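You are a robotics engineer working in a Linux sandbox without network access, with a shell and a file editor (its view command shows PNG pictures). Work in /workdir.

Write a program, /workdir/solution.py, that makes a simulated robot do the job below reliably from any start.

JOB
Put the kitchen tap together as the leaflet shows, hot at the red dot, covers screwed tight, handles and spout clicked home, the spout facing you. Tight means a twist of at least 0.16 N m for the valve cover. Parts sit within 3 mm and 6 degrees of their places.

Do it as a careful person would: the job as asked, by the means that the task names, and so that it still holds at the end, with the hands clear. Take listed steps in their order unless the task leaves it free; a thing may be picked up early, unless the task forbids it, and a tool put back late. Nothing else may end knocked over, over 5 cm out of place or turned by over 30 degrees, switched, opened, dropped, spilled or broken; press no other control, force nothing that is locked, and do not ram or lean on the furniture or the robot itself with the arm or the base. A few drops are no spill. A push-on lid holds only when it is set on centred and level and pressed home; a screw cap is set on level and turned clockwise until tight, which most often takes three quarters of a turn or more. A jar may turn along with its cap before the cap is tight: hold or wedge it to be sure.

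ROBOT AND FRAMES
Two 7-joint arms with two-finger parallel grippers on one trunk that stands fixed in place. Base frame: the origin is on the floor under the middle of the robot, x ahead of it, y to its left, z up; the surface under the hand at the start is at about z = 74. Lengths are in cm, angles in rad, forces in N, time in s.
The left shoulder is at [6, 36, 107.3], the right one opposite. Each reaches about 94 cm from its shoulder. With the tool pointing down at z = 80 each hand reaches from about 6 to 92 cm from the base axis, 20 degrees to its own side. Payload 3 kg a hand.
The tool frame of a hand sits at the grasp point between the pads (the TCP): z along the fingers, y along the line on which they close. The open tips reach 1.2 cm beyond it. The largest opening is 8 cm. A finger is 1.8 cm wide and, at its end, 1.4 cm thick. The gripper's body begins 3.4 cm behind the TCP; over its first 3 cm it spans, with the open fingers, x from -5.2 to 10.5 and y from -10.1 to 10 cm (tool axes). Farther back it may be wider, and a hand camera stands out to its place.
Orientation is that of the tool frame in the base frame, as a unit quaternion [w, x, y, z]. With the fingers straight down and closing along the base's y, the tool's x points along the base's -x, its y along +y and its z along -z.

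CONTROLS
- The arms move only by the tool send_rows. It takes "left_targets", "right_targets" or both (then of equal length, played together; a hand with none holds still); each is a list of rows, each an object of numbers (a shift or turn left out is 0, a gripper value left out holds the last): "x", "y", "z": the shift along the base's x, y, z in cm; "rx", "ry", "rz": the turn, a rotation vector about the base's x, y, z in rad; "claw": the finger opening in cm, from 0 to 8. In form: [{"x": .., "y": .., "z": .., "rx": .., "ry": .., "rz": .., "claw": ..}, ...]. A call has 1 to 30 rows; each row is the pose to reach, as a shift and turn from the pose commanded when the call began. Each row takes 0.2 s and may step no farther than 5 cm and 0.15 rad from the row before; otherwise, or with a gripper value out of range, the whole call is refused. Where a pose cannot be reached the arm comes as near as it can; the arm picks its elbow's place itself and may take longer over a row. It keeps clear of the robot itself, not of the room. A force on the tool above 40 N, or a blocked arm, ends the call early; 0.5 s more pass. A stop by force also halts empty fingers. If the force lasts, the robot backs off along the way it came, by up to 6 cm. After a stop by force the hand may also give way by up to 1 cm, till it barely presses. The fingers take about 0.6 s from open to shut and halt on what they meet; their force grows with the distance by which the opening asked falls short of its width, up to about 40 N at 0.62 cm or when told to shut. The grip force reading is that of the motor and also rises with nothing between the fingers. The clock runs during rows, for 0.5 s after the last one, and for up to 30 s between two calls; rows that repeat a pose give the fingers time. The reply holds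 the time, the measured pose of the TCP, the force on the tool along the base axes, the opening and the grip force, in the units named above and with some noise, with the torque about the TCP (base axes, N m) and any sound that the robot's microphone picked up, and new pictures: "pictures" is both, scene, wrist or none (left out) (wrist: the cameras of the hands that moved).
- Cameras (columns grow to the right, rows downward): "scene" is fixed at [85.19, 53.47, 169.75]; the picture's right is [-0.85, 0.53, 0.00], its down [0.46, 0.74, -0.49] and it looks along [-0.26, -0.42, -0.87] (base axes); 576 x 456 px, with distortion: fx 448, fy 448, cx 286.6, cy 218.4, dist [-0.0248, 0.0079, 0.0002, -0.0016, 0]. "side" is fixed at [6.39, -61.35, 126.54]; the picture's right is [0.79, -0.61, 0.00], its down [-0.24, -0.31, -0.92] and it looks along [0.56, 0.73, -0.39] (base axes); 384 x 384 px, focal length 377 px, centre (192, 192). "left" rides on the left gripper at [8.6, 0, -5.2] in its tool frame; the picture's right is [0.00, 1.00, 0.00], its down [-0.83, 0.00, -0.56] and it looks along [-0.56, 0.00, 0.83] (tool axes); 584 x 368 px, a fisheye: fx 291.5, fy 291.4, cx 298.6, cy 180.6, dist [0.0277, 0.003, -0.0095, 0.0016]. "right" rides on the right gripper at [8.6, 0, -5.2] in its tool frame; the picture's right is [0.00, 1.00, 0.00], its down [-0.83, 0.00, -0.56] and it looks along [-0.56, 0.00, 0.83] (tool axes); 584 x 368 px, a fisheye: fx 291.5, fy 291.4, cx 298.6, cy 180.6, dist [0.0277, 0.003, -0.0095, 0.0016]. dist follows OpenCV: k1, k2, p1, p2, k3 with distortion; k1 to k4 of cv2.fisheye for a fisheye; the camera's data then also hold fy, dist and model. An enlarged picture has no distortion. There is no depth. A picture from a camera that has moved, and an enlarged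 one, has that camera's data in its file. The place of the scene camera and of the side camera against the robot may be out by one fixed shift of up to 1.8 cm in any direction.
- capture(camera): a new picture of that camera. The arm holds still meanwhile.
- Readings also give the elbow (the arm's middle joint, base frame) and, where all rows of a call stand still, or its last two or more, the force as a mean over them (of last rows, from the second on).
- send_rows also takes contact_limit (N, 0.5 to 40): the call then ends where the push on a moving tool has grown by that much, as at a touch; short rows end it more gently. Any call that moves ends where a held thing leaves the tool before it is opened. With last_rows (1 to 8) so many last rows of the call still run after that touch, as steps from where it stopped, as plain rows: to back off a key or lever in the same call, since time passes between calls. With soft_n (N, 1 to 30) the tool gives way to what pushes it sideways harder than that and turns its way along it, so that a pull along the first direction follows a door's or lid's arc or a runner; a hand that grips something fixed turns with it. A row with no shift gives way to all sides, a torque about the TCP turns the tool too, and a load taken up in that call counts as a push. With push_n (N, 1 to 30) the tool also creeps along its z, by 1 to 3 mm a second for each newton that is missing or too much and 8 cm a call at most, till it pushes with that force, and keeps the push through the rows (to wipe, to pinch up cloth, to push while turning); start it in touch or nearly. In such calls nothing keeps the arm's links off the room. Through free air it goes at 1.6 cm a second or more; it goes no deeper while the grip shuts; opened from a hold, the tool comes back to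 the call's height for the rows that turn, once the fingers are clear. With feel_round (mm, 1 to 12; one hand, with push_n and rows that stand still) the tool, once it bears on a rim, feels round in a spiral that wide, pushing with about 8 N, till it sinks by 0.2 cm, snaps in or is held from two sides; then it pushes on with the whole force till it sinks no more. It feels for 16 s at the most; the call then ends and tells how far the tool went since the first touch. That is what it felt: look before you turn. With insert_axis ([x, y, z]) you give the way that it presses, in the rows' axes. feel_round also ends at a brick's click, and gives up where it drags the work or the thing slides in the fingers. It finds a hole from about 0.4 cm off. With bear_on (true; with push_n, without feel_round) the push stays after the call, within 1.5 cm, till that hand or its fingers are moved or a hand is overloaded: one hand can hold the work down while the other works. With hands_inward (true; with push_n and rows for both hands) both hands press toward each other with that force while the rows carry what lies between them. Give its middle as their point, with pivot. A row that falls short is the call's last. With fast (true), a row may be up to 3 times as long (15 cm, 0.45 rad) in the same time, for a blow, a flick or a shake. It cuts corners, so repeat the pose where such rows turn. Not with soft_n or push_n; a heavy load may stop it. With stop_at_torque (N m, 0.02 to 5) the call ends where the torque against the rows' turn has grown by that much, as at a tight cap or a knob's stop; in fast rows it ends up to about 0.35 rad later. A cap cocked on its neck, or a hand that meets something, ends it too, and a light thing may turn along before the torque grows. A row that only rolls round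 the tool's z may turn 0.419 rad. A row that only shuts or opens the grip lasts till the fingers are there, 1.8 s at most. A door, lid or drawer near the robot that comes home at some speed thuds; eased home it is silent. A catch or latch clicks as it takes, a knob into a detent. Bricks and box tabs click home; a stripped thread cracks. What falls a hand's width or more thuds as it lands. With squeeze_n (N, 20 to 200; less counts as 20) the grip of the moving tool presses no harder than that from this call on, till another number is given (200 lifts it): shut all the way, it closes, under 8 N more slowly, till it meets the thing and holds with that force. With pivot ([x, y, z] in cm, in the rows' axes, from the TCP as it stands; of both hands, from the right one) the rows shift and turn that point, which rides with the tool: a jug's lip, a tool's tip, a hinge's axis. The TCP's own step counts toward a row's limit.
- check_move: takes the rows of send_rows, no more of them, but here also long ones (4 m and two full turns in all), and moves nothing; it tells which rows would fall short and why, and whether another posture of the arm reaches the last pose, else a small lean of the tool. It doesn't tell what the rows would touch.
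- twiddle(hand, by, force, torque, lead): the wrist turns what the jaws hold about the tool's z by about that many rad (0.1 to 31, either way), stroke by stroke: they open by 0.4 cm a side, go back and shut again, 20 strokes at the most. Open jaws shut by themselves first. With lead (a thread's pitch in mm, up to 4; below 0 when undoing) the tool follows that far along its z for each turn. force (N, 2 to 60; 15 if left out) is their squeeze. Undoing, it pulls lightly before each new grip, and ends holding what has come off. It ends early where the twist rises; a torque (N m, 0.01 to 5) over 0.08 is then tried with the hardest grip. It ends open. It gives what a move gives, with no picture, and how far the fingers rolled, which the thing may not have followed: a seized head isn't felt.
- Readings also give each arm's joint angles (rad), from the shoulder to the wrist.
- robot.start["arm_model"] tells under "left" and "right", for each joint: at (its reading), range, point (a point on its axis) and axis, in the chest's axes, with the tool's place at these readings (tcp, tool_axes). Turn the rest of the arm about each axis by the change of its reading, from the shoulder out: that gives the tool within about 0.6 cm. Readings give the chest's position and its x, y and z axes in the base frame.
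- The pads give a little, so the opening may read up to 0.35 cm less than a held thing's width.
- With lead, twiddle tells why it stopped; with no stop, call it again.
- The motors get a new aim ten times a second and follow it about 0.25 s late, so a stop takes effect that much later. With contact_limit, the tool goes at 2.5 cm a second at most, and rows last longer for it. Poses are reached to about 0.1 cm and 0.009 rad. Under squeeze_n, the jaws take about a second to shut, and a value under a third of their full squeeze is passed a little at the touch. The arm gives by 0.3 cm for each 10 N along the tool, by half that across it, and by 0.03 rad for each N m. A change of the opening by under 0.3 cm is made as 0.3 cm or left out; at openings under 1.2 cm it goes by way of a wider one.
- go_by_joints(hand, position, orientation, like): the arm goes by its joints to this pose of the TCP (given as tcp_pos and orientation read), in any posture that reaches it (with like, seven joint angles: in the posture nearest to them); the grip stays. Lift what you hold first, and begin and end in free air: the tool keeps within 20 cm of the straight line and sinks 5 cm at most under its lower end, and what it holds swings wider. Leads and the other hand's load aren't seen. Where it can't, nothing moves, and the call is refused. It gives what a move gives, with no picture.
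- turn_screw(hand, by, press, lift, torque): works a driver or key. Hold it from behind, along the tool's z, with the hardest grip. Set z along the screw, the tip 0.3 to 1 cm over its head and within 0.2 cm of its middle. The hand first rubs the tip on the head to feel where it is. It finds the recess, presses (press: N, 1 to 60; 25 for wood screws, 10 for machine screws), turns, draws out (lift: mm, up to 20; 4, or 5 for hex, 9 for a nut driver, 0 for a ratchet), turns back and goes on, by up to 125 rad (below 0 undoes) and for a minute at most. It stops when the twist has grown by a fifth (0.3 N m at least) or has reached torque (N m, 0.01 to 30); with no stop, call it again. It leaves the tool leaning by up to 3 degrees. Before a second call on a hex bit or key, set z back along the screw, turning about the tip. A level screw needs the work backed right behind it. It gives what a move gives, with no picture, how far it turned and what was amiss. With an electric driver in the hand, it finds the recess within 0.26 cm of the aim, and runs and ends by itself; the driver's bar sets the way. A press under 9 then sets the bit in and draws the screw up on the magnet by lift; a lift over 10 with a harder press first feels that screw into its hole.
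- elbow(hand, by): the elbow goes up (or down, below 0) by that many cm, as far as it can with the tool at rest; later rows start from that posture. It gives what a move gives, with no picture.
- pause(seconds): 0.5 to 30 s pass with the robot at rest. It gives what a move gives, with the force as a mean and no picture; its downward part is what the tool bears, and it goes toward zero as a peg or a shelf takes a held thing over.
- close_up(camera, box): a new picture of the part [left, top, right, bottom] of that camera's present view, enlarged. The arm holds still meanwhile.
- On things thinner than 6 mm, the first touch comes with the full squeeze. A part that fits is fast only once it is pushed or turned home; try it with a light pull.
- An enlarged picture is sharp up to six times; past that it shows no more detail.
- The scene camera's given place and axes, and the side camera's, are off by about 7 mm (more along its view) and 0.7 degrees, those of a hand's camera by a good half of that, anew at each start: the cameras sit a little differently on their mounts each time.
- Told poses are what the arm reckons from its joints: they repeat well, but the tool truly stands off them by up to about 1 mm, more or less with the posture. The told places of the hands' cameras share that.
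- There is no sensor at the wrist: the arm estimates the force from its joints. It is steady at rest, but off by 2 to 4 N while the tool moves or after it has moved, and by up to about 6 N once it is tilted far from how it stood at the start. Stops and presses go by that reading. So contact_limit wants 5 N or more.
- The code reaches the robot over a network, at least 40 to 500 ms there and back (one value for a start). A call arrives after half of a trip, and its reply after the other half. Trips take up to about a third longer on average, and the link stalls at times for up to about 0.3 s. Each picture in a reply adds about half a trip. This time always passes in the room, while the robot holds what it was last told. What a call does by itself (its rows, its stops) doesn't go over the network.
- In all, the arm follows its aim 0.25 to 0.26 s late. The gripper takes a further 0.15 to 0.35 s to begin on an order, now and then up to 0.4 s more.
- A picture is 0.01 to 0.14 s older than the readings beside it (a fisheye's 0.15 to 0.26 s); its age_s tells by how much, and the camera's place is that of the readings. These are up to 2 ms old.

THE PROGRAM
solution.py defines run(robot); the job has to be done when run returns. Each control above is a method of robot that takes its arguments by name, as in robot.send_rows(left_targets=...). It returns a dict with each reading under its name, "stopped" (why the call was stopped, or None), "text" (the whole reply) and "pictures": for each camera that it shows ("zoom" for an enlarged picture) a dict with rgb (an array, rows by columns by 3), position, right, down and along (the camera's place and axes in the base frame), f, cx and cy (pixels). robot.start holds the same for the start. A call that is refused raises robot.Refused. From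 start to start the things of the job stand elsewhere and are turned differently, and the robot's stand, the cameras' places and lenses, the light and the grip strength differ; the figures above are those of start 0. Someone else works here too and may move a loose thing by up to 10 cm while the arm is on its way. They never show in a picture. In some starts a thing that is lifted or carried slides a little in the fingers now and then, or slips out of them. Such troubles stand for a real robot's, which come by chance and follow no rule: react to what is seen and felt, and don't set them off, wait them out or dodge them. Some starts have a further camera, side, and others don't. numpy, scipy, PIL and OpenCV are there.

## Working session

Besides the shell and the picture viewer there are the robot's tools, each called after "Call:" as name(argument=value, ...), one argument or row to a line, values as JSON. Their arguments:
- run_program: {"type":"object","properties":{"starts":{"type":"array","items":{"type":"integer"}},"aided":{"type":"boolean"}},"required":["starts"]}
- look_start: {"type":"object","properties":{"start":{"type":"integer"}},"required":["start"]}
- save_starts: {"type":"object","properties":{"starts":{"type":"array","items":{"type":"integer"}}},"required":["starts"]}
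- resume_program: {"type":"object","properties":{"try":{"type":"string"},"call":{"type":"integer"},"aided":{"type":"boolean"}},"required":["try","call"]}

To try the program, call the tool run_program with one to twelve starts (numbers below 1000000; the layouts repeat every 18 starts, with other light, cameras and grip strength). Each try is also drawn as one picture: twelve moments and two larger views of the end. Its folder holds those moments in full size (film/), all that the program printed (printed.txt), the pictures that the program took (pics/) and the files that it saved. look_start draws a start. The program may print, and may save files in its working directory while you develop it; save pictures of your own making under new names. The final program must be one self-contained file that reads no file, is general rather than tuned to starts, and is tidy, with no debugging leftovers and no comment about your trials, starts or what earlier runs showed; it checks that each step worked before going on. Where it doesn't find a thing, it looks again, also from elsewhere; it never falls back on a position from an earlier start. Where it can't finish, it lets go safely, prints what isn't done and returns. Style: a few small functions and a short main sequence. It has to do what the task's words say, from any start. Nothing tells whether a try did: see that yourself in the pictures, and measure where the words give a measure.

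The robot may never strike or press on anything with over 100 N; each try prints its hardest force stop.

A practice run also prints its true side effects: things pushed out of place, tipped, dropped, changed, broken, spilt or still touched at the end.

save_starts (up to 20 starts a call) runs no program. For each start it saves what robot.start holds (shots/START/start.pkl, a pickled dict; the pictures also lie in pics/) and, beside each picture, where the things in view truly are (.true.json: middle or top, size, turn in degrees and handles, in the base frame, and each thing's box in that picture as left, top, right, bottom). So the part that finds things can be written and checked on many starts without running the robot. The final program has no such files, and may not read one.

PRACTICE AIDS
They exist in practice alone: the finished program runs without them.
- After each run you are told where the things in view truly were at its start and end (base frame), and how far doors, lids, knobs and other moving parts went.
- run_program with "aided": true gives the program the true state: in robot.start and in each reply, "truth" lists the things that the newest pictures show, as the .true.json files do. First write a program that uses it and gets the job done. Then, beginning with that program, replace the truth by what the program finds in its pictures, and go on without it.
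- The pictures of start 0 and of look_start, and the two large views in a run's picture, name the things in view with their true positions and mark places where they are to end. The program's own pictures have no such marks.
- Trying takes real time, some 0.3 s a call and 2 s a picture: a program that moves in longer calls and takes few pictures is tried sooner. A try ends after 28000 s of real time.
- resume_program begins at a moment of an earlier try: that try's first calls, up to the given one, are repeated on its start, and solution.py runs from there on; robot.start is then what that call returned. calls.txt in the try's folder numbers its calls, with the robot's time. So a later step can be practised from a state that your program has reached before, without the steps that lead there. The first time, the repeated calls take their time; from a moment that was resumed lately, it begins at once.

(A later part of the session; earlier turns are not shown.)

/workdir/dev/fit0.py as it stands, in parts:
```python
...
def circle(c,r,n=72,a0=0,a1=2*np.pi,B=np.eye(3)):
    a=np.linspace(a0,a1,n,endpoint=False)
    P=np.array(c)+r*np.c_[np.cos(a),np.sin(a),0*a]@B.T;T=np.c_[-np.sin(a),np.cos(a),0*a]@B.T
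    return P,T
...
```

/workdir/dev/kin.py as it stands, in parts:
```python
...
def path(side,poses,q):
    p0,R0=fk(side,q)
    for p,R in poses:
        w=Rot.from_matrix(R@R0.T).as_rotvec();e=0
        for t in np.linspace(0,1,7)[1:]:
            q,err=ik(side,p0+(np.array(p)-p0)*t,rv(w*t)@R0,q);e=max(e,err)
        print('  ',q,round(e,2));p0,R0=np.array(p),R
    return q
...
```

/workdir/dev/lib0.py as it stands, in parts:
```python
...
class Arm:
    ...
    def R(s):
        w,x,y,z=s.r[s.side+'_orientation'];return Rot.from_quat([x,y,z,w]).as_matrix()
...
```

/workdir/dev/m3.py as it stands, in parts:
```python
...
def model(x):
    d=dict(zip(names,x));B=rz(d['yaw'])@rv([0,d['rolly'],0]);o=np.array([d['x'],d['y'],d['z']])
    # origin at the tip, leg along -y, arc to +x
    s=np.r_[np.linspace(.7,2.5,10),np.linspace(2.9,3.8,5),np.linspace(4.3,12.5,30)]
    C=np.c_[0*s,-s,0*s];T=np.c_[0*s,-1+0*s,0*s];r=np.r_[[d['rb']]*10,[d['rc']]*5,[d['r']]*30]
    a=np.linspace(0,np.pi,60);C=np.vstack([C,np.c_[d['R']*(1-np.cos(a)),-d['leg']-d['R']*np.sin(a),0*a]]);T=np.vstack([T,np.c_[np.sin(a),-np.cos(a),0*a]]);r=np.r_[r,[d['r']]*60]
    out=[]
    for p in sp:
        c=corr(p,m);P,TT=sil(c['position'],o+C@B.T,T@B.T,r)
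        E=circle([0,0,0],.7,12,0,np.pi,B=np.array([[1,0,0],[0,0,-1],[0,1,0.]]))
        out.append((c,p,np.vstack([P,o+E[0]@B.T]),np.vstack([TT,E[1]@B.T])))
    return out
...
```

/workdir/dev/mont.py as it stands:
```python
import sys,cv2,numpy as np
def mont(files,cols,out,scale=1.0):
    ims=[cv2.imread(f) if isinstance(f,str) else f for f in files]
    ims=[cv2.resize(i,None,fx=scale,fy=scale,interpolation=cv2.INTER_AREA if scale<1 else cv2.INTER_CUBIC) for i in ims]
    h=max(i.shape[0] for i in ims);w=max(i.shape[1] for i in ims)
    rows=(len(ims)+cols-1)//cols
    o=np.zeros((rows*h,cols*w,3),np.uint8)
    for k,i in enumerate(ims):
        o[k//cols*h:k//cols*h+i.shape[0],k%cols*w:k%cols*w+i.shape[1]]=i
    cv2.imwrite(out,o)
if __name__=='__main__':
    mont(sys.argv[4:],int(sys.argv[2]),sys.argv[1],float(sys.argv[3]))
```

View /workdir/dev/a.png

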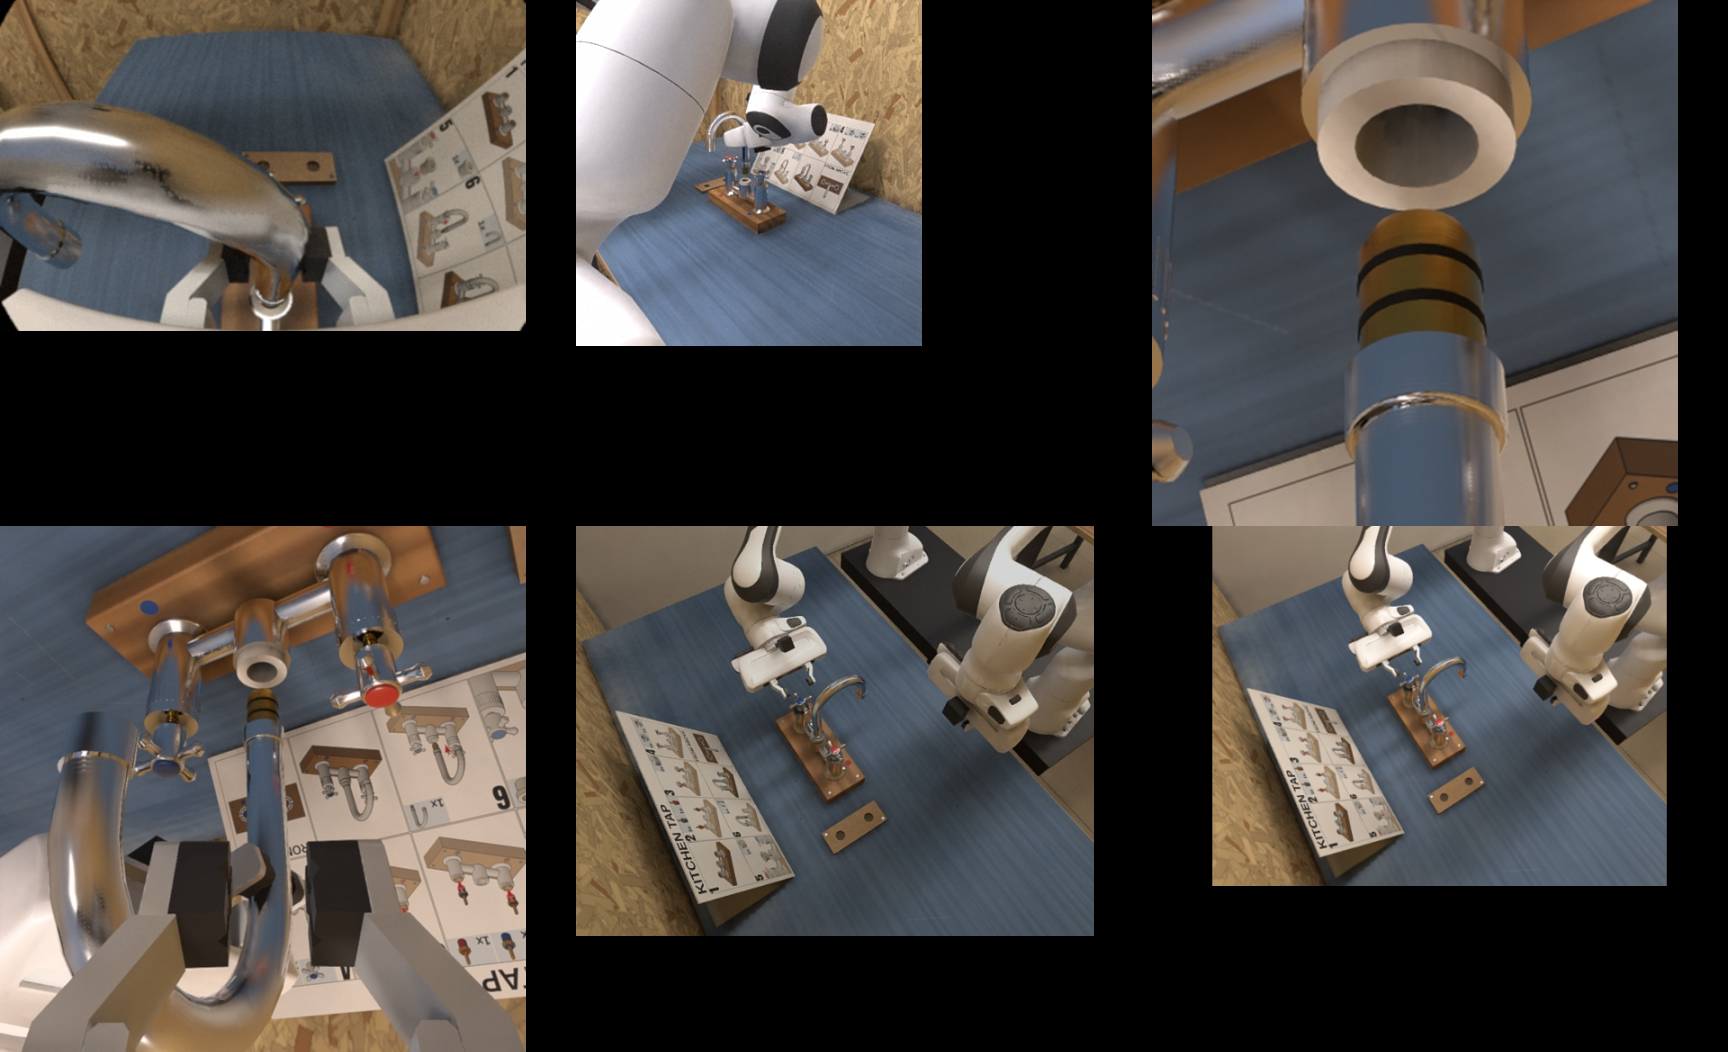

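```bash
cd /workdir; mkdir -p dev/src; cat > dev/src/10_geometry.py <<'E'
"""Assemble the kitchen tap: valves, covers, handles, bush and spout, in the leaflet's order.

Lengths are in cm. A pose is a 4 x 4 matrix. A part's frame has its origin at the foot and z along its axis;
the tap's frame lies on the table under the middle socket, with x pointing away from the robot.
"""
from dataclasses import dataclass, field

import cv2
import numpy as np
from scipy.optimize import least_squares
from scipy.spatial.transform import Rotation

TABLE = 74.0
X, Y, Z = np.eye(3)


class Trouble(Exception):
    """A step did not work."""


# ---------------------------------------------------------------- poses

def pose(at=(0, 0, 0), turn=(0, 0, 0)):
    T = np.eye(4)
    T[:3, :3], T[:3, 3] = Rotation.from_rotvec(turn).as_matrix(), at
    return T


def spin(angle):
    return pose(turn=angle * Z)


def apply(T, points):
    return np.asarray(points, float) @ T[:3, :3].T + T[:3, 3]


def inv(T):
    return np.linalg.inv(T)


def rotvec(T):
    return Rotation.from_matrix(T[:3, :3]).as_rotvec()


def unit(v):
    return v / np.maximum(np.linalg.norm(v, axis=-1, keepdims=True), 1e-9)


def lean(T):
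    """Angle between a frame's z and the vertical."""
    return np.arccos(np.clip(T[2, 2], -1, 1))


# ---------------------------------------------------------------- shapes

@dataclass
class Rod:
    """A cylinder from a to b. rims names the ends that show as circles; sides, whether its flanks show."""
    a: np.ndarray
    b: np.ndarray
    r: float
    bore: float = 0.0
    rims: str = "ab"
    sides: bool = True

    def ring(self, centre, r, step=0.2):
        axis = unit(self.b - self.a)
        u = unit(np.cross(axis, X if abs(axis[0]) < 0.9 else Y))
        t = np.linspace(0, 2 * np.pi, max(12, int(2 * np.pi * r / step)), endpoint=False)[:, None]
        out = np.cos(t) * u + np.sin(t) * np.cross(axis, u)
        return centre + r * out, np.cross(axis, out)

    def hull(self):
        return np.vstack([self.ring(end, self.r, 0.5)[0] for end in (self.a, self.b)])

    def hides(self, points, eye):
        """Which of the points lie in or behind this rod."""
        length = np.linalg.norm(self.b - self.a)
        axis, p, d = (self.b - self.a) / length, points - self.a, unit(eye - points)
        pz, dz = p @ axis, d @ axis + 1e-9
        p, d = p - np.outer(pz, axis), d - np.outer(dz, axis)
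        dd = (d * d).sum(1) + 1e-9
        middle = -(p * d).sum(1) / dd
        half2 = middle ** 2 - ((p * p).sum(1) - (self.r - 0.03) ** 2) / dd
        half = np.sqrt(np.maximum(half2, 0))
        ends = np.sort([(0.02 - pz) / dz, (length - 0.02 - pz) / dz], axis=0)
        return np.maximum(np.maximum(middle - half, ends[0]), 0) < np.minimum(middle + half, ends[1])


def upright(r, z0, z1, x=0.0, y=0.0, **looks):
    return Rod(np.array([x, y, z0]), np.array([x, y, z1]), r, **looks)


def line(a, b, step=0.2):
    n = max(1, round(np.linalg.norm(b - a) / step))
    return a + np.outer((np.arange(n) + 0.5) / n, b - a), np.tile(unit(b - a), (n, 1))


class Shape:
    """A rigid thing made of rods, with further straight edges."""

    def __init__(self, rods, edges=()):
        self.rods = rods
        self.hull = np.vstack([rod.hull() for rod in rods])
        self.middle = (self.hull.min(0) + self.hull.max(0)) / 2
        self.radius = np.linalg.norm(self.hull - self.middle, axis=1).max()
        self.creases = [line(a, b) for a, b in edges]
        for rod in rods:
            self.creases += [rod.ring(getattr(rod, end), r) for end in rod.rims for r in (rod.r, rod.bore) if r]

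    def outline(self, T, eye):
        """Points and tangents, in the thing's frame, of the edges that an eye sees with the thing at T."""
        eye, pieces = apply(inv(T), eye), list(self.creases)
        for rod in self.rods:
            axis = unit(rod.b - rod.a)
            across = np.cross(axis, eye - rod.a)
            ratio = rod.r / max(np.linalg.norm(across), 1e-6)
            if rod.sides and ratio < 0.3:
                side, near = unit(across), np.cross(unit(across), axis)
                for shift in (ratio * near + sign * np.sqrt(1 - ratio ** 2) * side for sign in (1, -1)):
                    pieces.append(line(rod.a + rod.r * shift, rod.b + rod.r * shift))
        points, tangents = (np.vstack(column) for column in zip(*pieces))
        seen = ~np.any([rod.hides(points, eye) for rod in self.rods], axis=0)
        return points[seen], tangents[seen]


E
cat > dev/src/30_vision.py <<'E'
# ---------------------------------------------------------------- pictures

class Picture:
    """A picture with its lens and the camera's pose (x right, y down, z along)."""

    def __init__(self, data, mount=np.eye(4)):
        self.rgb, self.fisheye = data["rgb"], data.get("model") == "fisheye"
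        self.focal = np.array([data["f"], data.get("fy", data["f"])])
        self.centre, self.dist = np.array([data["cx"], data["cy"]]), data.get("dist")
        self.told = pose(data["position"])
        self.told[:3, :3] = np.column_stack([data["right"], data["down"], data["along"]])
        self.pose = self.told @ mount
        self.smooth = cv2.GaussianBlur(self.rgb.astype(np.float32), (0, 0), 1.0)
        self.fields = {}

    @property
    def eye(self):
        return self.pose[:3, 3]

    def bend(self, angle):
        return 1 + sum(k * angle ** (2 * i + 2) for i, k in enumerate(self.dist))

    def project(self, points):
        p = (points - self.eye) @ self.pose[:3, :3]
        if not self.fisheye:
            return self.centre + self.focal * p[..., :2] / np.maximum(p[..., 2:], 1e-3)
        angle = np.arctan2(np.linalg.norm(p[..., :2], axis=-1, keepdims=True), p[..., 2:])
        return self.centre + self.focal * unit(p[..., :2]) * angle * self.bend(angle)

    def meet(self, pixel, point, normal=Z):
        """Where the ray through a pixel meets a plane."""
        q = (np.asarray(pixel, float) - self.centre) / self.focal
        if self.fisheye:
            angle = bent = np.linalg.norm(q, axis=-1, keepdims=True)
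            for _ in range(6):
                angle = bent / self.bend(angle)
            q = unit(q) * np.tan(np.minimum(angle, 1.5))
        ray = np.concatenate([q, np.ones_like(q[..., :1])], axis=-1) @ self.pose[:3, :3].T
        return self.eye + ray * ((point - self.eye) @ normal / (ray @ normal))[..., None]

    def scale(self, point):
        """Pixels per cm at a point."""
        return self.focal[0] / max((point - self.eye) @ self.pose[:3, 2], 1.0)

    def shows(self, pixels, border=2):
        return np.all((pixels > border) & (pixels < np.array(self.rgb.shape[1::-1]) - border), axis=-1)

    def colours(self, pixels):
        pixels = np.atleast_3d(pixels).astype(np.float32) if pixels.ndim == 3 else pixels[None].astype(np.float32)
        return cv2.remap(self.smooth, pixels, None, cv2.INTER_LINEAR, borderMode=cv2.BORDER_REPLICATE)

    def trace(self, T, points, tangents):
        """Pixels and unit normals of an outline."""
        pixels = self.project(apply(T, points))
        along = unit(self.project(apply(T, points + 0.01 * tangents)) - pixels)
        return pixels, along[:, ::-1] * [1, -1]

    def edge_field(self, shrink):
        """Edge directions (doubled angles, of length up to 1) in the picture shrunk by a factor."""
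        if shrink not in self.fields:
            small = cv2.GaussianBlur(self.rgb.astype(np.float32), (0, 0), 0.7 * shrink)[::shrink, ::shrink]
            gy, gx = np.gradient(small, axis=(0, 1))
            energy = (gx * gx + gy * gy).sum(2)
            doubled = np.dstack([(gx * gx - gy * gy).sum(2), 2 * (gx * gy).sum(2)])
            around = cv2.GaussianBlur(energy, (0, 0), 2.0)
            self.fields[shrink] = doubled / (0.6 * energy + 0.4 * around + 6 * np.median(energy) + 4)[..., None]
        return self.fields[shrink]

    def nearest_edges(self, pixels, normals, reach):
        """The clearest edge within reach pixels along each normal, and whether there is one."""
        steps = np.arange(-reach - 1, reach + 1.1, 0.5)
        profile = self.colours(pixels[:, None] + normals[:, None] * steps[:, None])
        slope, steps = np.linalg.norm(profile[:, 2:] - profile[:, :-2], axis=2), steps[1:-1]
        best = np.argmax((slope * (1 - 0.7 * (steps / (reach + 1)) ** 2))[:, 1:-1], axis=1) + 1
        before, peak, after = (slope[np.arange(len(best)), best + k] for k in (-1, 0, 1))
        offset = steps[best] + 0.5 * np.clip(0.5 * (before - after) / np.minimum(before - 2 * peak + after, -1e-6), -1, 1)
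        return pixels + normals * offset[:, None], self.shows(pixels, reach) & (peak > 3)


def agreement(picture, T, outline, shrink, reach=0):
    """How well an outline lies on the picture's edges (up to 1), for each shift within reach shrunk pixels."""
    pixels, normals = picture.trace(T, *outline)
    edges = np.pad(picture.edge_field(shrink), ((1, 1), (1, 1), (0, 0)))
    doubled = np.column_stack([normals[:, 0] ** 2 - normals[:, 1] ** 2, 2 * normals[:, 0] * normals[:, 1]])
    cells = np.round(pixels / shrink).astype(int)[:, :, None] + np.arange(-reach, reach + 1) + 1
    columns, rows = np.clip(cells[:, 0], 0, edges.shape[1] - 1), np.clip(cells[:, 1], 0, edges.shape[0] - 1)
    return np.einsum("nijk,nk->ij", edges[rows[:, :, None], columns[:, None, :]], doubled) / len(pixels)


def search(picture, shape, guesses, reach, normal=Z):
    """The guesses, each shifted by up to reach in a plane to where it suits the picture, best first."""
    found = []
    for T in guesses:
        middle = apply(T, shape.middle)
        shrink = max(1, round(picture.scale(middle) * 0.08))
        cells = int(np.ceil(reach * picture.scale(middle) / shrink))
        scores = agreement(picture, T, shape.outline(T, picture.eye), shrink, cells)
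        shift = (np.array(np.unravel_index(scores.argmax(), scores.shape))[::-1] - cells) * shrink
        found.append((scores.max(), pose(picture.meet(picture.project(middle) + shift, middle, normal) - middle) @ T))
    return sorted(found, key=lambda item: -item[0])


def fit_edges(views, spread, reaches=(0.16, 0.08, 0.04, 0.03)):
    """Numbers, near 0 by their spread, for which the outlines lie on edges.

    views(numbers) lists (picture, shape, pose) and may move the pictures' cameras.
    """
    spread = np.asarray(spread, float)
    x = np.zeros(len(spread))
    for reach in reaches:
        targets = []
        for picture, shape, T in views(x * spread):
            points, tangents = shape.outline(T, picture.eye)
            pixels, normals = picture.trace(T, points, tangents)
            width = max(2, round(reach * picture.scale(apply(T, shape.middle))))
            edges, valid = picture.nearest_edges(pixels, normals, width)
            targets.append((points[valid], edges[valid], normals[valid] / (0.3 * width)))

        def misses(x):
            rows = [((picture.project(apply(T, points)) - edges) * normals).sum(1)
                    for (picture, _, T), (points, edges, normals) in zip(views(x * spread), targets)]
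            rows = np.concatenate(rows)
            return np.r_[np.sign(rows) * np.sqrt(np.log1p(rows ** 2)), x]

        x = least_squares(misses, x, max_nfev=8).x
    views(x * spread)
    return x * spread


def refine(pictures, shape, T, spread, axes=np.eye(4)):
    """The pose near T that suits the pictures, and its score. spread: three shifts and three turns along axes."""
    pivot = axes.copy()
    pivot[:3, 3] = apply(T, shape.middle)
    rest = inv(pivot) @ T
    x = fit_edges(lambda x: [(picture, shape, pivot @ pose(x[:3], x[3:]) @ rest) for picture in pictures], spread)
    T = pivot @ pose(x[:3], x[3:]) @ rest
    return float(np.mean([score(picture, shape, T) for picture in pictures])), T


def score(picture, shape, T):
    shrink = max(1, round(picture.scale(apply(T, shape.middle)) * 0.035))
    return agreement(picture, T, shape.outline(T, picture.eye), shrink)[0, 0]


E
cat > dev/tools.py <<'E'
import sys,glob,json,pickle,cv2,numpy as np
sys.path.insert(0,'/workdir/dev')
from mont import mont
np.set_printoptions(precision=3,suppress=True,linewidth=160)
def source(): return ''.join(open(f).read() for f in sorted(glob.glob('/workdir/dev/src/*.py')))
import types
S=types.ModuleType('S');sys.modules['S']=S
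for f in sorted(glob.glob('/workdir/dev/src/*.py')): exec(compile(open(f).read(),f,'exec'),S.__dict__)
globals().update({k:v for k,v in S.__dict__.items() if not k.startswith('__')})
def overlay(pic,items,scale=1,text=None):
    im=cv2.resize(pic.rgb[...,::-1].copy(),None,fx=scale,fy=scale,interpolation=cv2.INTER_CUBIC)
    for shape,T in items:
        for u,v in (pic.project(apply(T,shape.outline(T,pic.eye)[0]))+.5)*scale-.5:
            if abs(u)<5000 and abs(v)<5000: cv2.circle(im,(int(u*16),int(v*16)),14,(0,255,0),-1,cv2.LINE_AA,4)
    if text: cv2.putText(im,text,(5,22),0,.7,(0,255,255),2)
    return im
def loadpic(path):
    d=json.load(open(path.replace('.png','.json')));d={k:(np.array(v) if isinstance(v,list) else v) for k,v in d.items()}
    d['rgb']=cv2.imread(path)[...,::-1].copy();return d
E
cat > dev/m4.py <<'E'
from tools import *
c=np.load('cal0b.npy');ML=pose(c[:3],c[3:6]);MR=pose([-0.302,0.47,-0.807],[0.006,0.006,0.004])
def L(r,n,M=ML):
    d=pickle.load(open(f'../runs/{r}_start0/{n}.pkl','rb'));p=Picture(d,M);p.tool=pose(d['tcp']);p.tool[:3,:3]=d['R'];return p
def hexe(z0,z1,r=1.3):
    k=[np.array([r*np.cos(a),r*np.sin(a),0]) for a in np.arange(7)*np.pi/3]
    return [(k[i]+z*Z,k[i+1]+z*Z) for i in range(6) for z in (z0,z1)]
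mk=dict(
valve=(lambda d:Shape([upright(d[0],d[1],d[2],rims='a'),upright(1.1,d[2],d[3],rims='',sides=False),upright(d[4],d[3],d[5],rims='b',sides=False),upright(d[6],3.1,5.75,rims=''),upright(d[7],5.75,6.1,rims='b',sides=False)],hexe(d[2],d[3],d[8])),[.95,.3,2.2,3.0,.95,3.1,.4,.26,1.3]),
cover=(lambda d:Shape([upright(d[0],d[1],2.6,bore=d[2])]),[1.9,0,.51]),
bush=(lambda d:Shape([upright(d[0],d[1],d[2],rims='a'),upright(d[3],d[2],2.9,bore=d[4])]),[1.37,0,2,1.7,1.06]),
handle=(lambda d:Shape([upright(d[0],0,d[1]),upright(d[2],d[1],d[3],rims='b',sides=False)]+[Rod(d[4]*Z+s*.9*a,d[4]*Z+s*2.1*a,d[5],rims='') for a in (X,Y) for s in (1,-1)]+[Rod(d[4]*Z+s*2.3*a,d[4]*Z+s*2.7*a,d[6],rims='') for a in (X,Y) for s in (1,-1)]),[1.05,2.95,.87,3.1,2.3,.35,.45]))
ims=[]
def go(kind,lst):
    f,d0=mk[kind];d0=np.array(d0,float);Ts=[]
    for p,T in lst:
        T=search(p,f(d0),[T],.5,unit(p.eye-T[:3,3]))[0][1];Ts.append(refine([p],f(d0),T,[.2,.2,.2,.01,.01,.05])[1])
    n=len(d0)
    def views(x):
        s=f(d0+x[:n]);return [(p,s,T@pose(x[n+6*i:n+6*i+3],x[n+6*i+3:n+6*i+6])) for i,((p,_),T) in enumerate(zip(lst,Ts))]
    # dimensions move the outline itself, so search them one at a time
    d=d0.copy()
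    for it in range(2):
        for j in range(n):
            best=max(np.arange(-.12,.121,.02),key=lambda e:sum(agreement(p,T,f(d+e*np.eye(n)[j]).outline(T,p.eye),2)[0,0] for (p,_),T in zip(lst,Ts)));d[j]+=best
        Ts=[refine([p],f(d),T,[.2,.2,.2,.01,.01,.05])[1] for (p,_),T in zip(lst,Ts)]
    print(kind,d)
    for (p,T0),T in zip(lst,Ts): print('  ',round(score(p,f(d),T),2),T[:3,3]-T0[:3,3],rotvec(T@inv(T0)))
    for (p,T0),T in list(zip(lst,Ts))[:3]: ims.append(overlay(p,[(f(d),T)]))
def held(p,h,yaw,tilt=0): return p,pose(p.tool[:3,3]-h*Z,[0,0,yaw])
rad=np.radians
go('valve',[held(L('005','cold_held'),3.46,rad(-117)),(L('003','valve0'),pose([52.1,29,74],rad(-117)*Z)),(L('003','valve1'),pose([52.1,29,74],rad(-117)*Z)),held(L('005','hot_held'),3.4,rad(50))])
go('cover',[held(L('005','c1_held'),2.02,0),(L('003','cover0'),pose([54.7,43.4,74])),held(L('005','c2_held'),1.94,0)])
go('bush',[held(L('008','bush_held'),3.03,0),(L('003','bush0'),pose([57.3,22.6,74])),(L('003','bush1'),pose([57.3,22.6,74]))])
go('handle',[held(L('008','hot_held'),2.4,rad(45)),(L('003','handle0',MR),pose([50.8,-12.5,74],rad(-40)*Z)),(L('003','handle1',MR),pose([50.8,-12.5,74],rad(-40)*Z)),held(L('008','cold_held'),2.4,rad(-40))])
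mont(ims,4,'a.png',.8)
E
cd dev; time python3 m4.py
```

```text
valve [0.95 0.3  2.18 2.96 0.95 3.12 0.38 0.26 1.06]
   0.82 [-0.114 -0.037  0.107] [-0.009 -0.023 -0.05 ]
   0.97 [-0.216 -0.006  0.401] [ 0.001 -0.008  0.013]
   1.11 [-0.02  -0.084 -0.003] [ 0.004 -0.    -0.121]
   0.87 [-0.097 -0.065  0.052] [-0.013 -0.009 -0.05 ]
cover [1.9  0.   0.51]
   0.95 [ 0.105  0.003 -0.005] [0.003 0.001 0.   ]
   1.04 [ 0.117  0.069 -0.056] [ 0.002 -0.002  0.002]
   0.8 [0.136 0.014 0.055] [ 0.012 -0.004  0.002]
bush [1.35 0.   2.   1.7  1.06]
   0.92 [ 0.029 -0.068  0.038] [-0.003  0.002  0.084]
   1.27 [ 0.088 -0.003 -0.028] [-0.001 -0.001  0.001]
   1.33 [ 0.062 -0.13   0.098] [-0.  0. -0.]
handle [1.03 2.95 0.89 3.06 2.28 0.33 0.37]
   0.55 [-0.303 -0.002  0.274] [ 0.009 -0.05  -0.001]
   0.65 [-0.246  0.136  0.336] [0.023 0.039 0.013]
   0.87 [-0.002  0.013  0.773] [0.011 0.005 0.   ]
   0.33 [-0.733 -0.091  0.442] [ 0.002 -0.016  0.008]/workdir/dev/src/10_geometry.py:79: RuntimeWarning: invalid value encountered in divide
  axis, p, d = (self.b - self.a) / length, points - self.a, unit(eye - points)

real	0m12.667s
user	0m12.412s
sys	0m0.224s
```

View /workdir/dev/a.png

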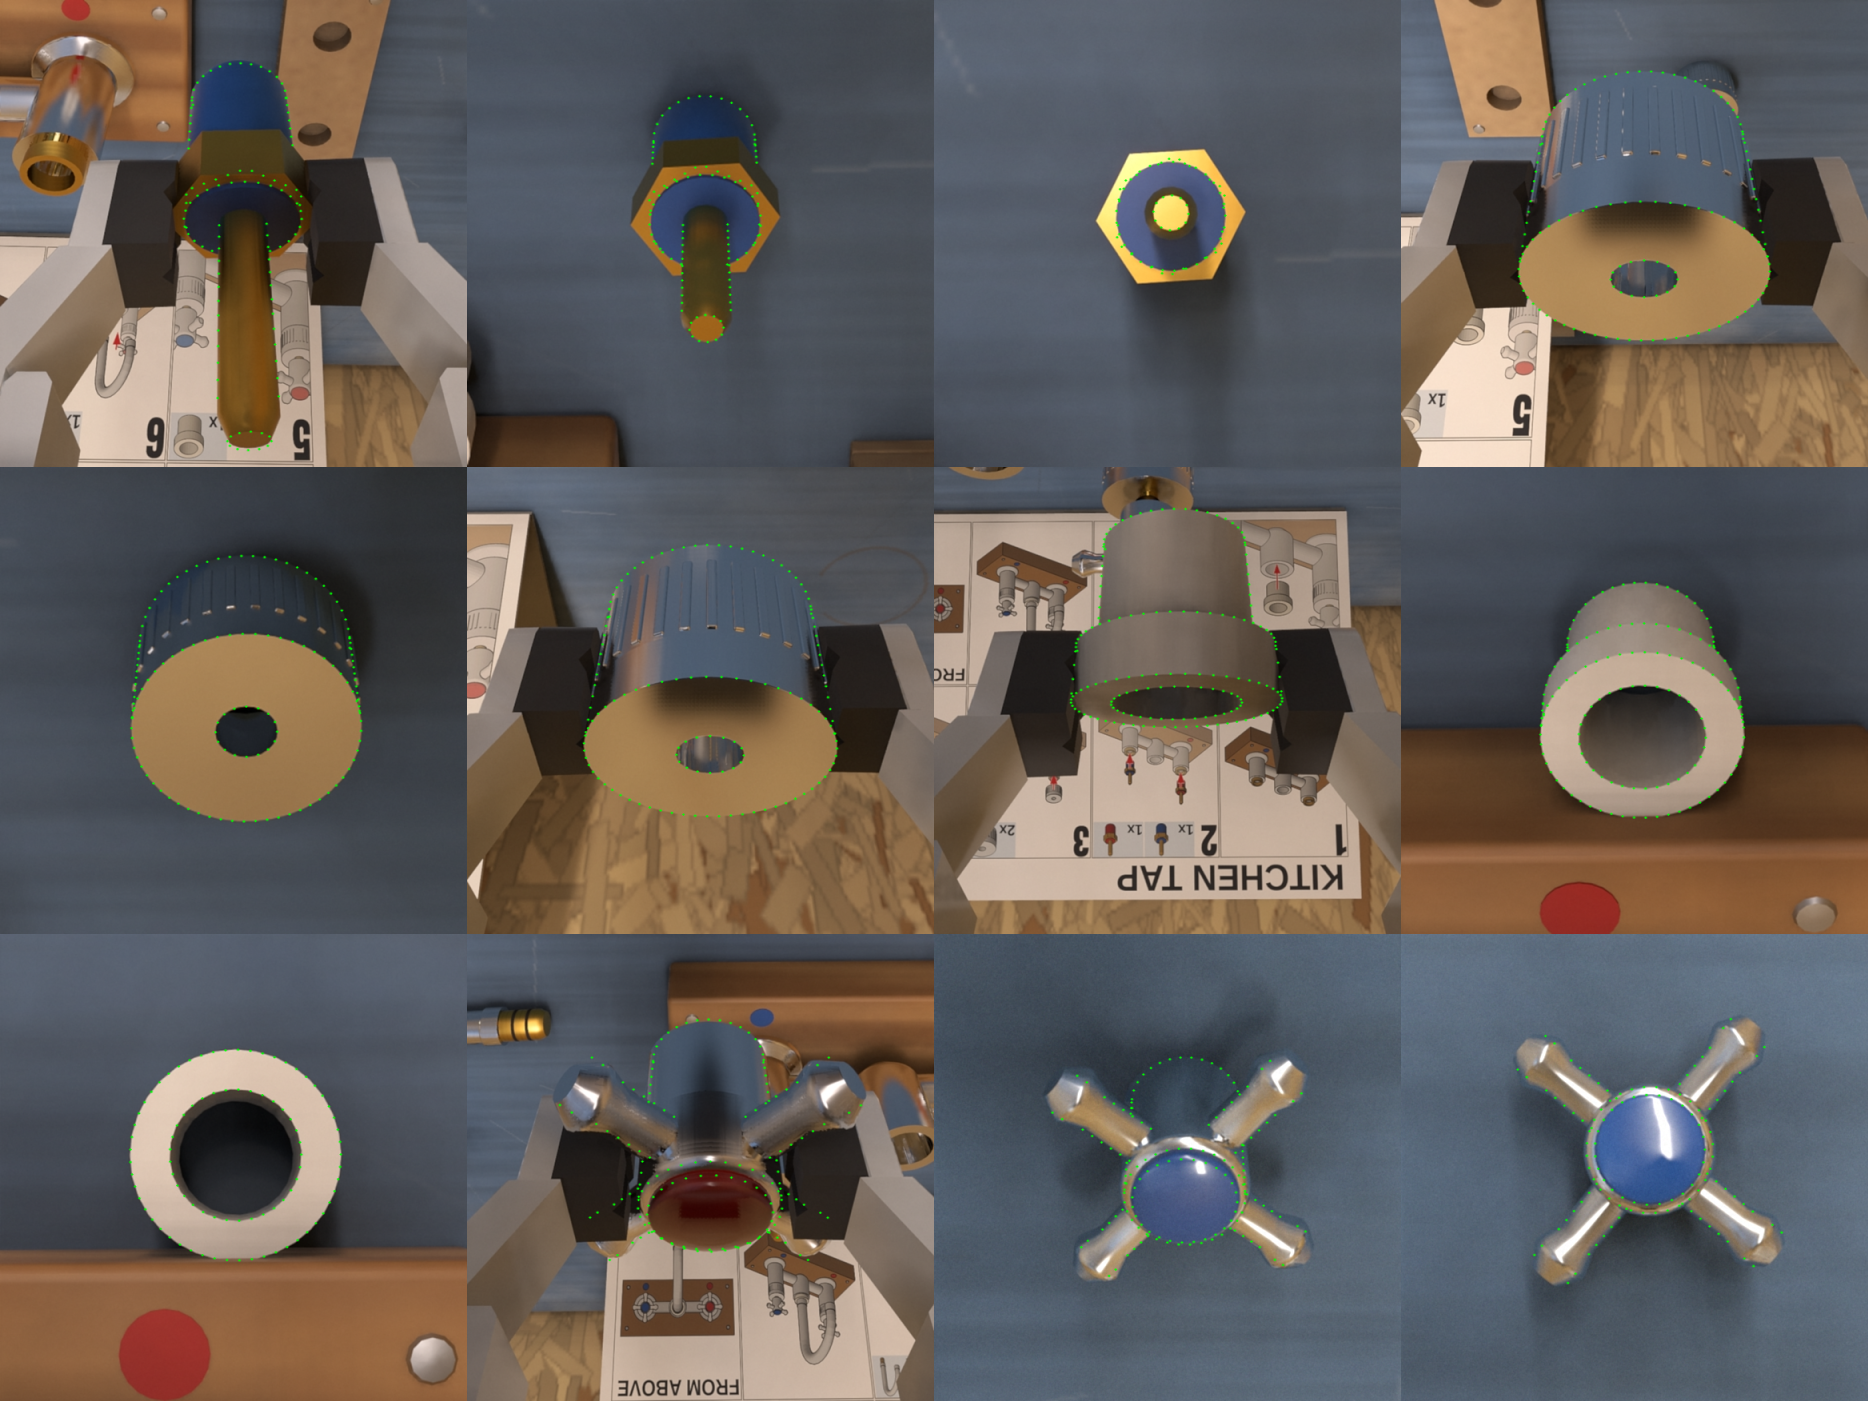

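```bash
cd /workdir/dev; cat > m5.py <<'E'
exec(open('m4.py').read().split("mk=dict")[0])
def side(p,c,half=3.2,k=70):
    "resample on the vertical plane through c that faces the camera"
    n=unit((p.eye-c)*[1,1,0]);u=np.cross(Z,n);g=np.arange(-half*k,half*k)/k
    P=c+g[None,:,None]*u-g[:,None,None]*Z
    im=cv2.remap(p.rgb,p.project(P).astype(np.float32),None,cv2.INTER_CUBIC)[...,::-1].copy();return grid(im,half,k)
def top(p,c,yaw,half=3.2,k=70):
    g=np.arange(-half*k,half*k)/k;R=spin(yaw)
    P=c+g[None,:,None]*R[:3,0]-g[:,None,None]*R[:3,1]
    im=cv2.remap(p.rgb,p.project(P).astype(np.float32),None,cv2.INTER_CUBIC)[...,::-1].copy();return grid(im,half,k)
def grid(im,half,k):
    for t in np.arange(-3,3.1,.5):
        for s in np.arange(-3,3.1,.5): cv2.circle(im,(int((half+t)*k),int((half+s)*k)),2 if t%1==0 and s%1==0 else 1,(0,255,0),-1)
    return im
p=L('003','handle1',MR);ims=[top(p,np.array([50.8,-12.5,76.3]),np.radians(-40)),top(p,np.array([50.8,-12.5,77.1]),np.radians(-40))]
p=L('008','hot_done');ims+=[top(p,np.array([64.55,21.49,90.1]),0),top(p,np.array([64.55,21.49,89.3]),0)]
mont(ims,4,'a.png',1)
def H(d): return Shape([upright(d[0],0,d[1],rims='a'),upright(d[2],d[1],d[3],rims='b',sides=False)]+[Rod(d[4]*Z+s*1.1*a,d[4]*Z+s*2.1*a,d[5],rims='') for a in (X,Y) for s in (1,-1)])
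d=[1.07,2.9,.9,3.1,2.3,.36]
lst=[(L('008','hot_held'),2.4,45),(L('008','cold_held'),2.4,-40),(L('008','hot_in'),2.4,0)]
lst=[(p,pose(p.tool[:3,3]-h*Z,np.radians(y)*Z)) for p,h,y in lst]+[(L('008','hot_done'),pose([64.55,21.49,87]))]
mont([overlay(p,[(H(d),T)]) for p,T in lst],4,'b.png',448/584)
mont(['a.png','b.png'],1,'a.png')
E
python3 m5.py
```

```text
(no output)
```

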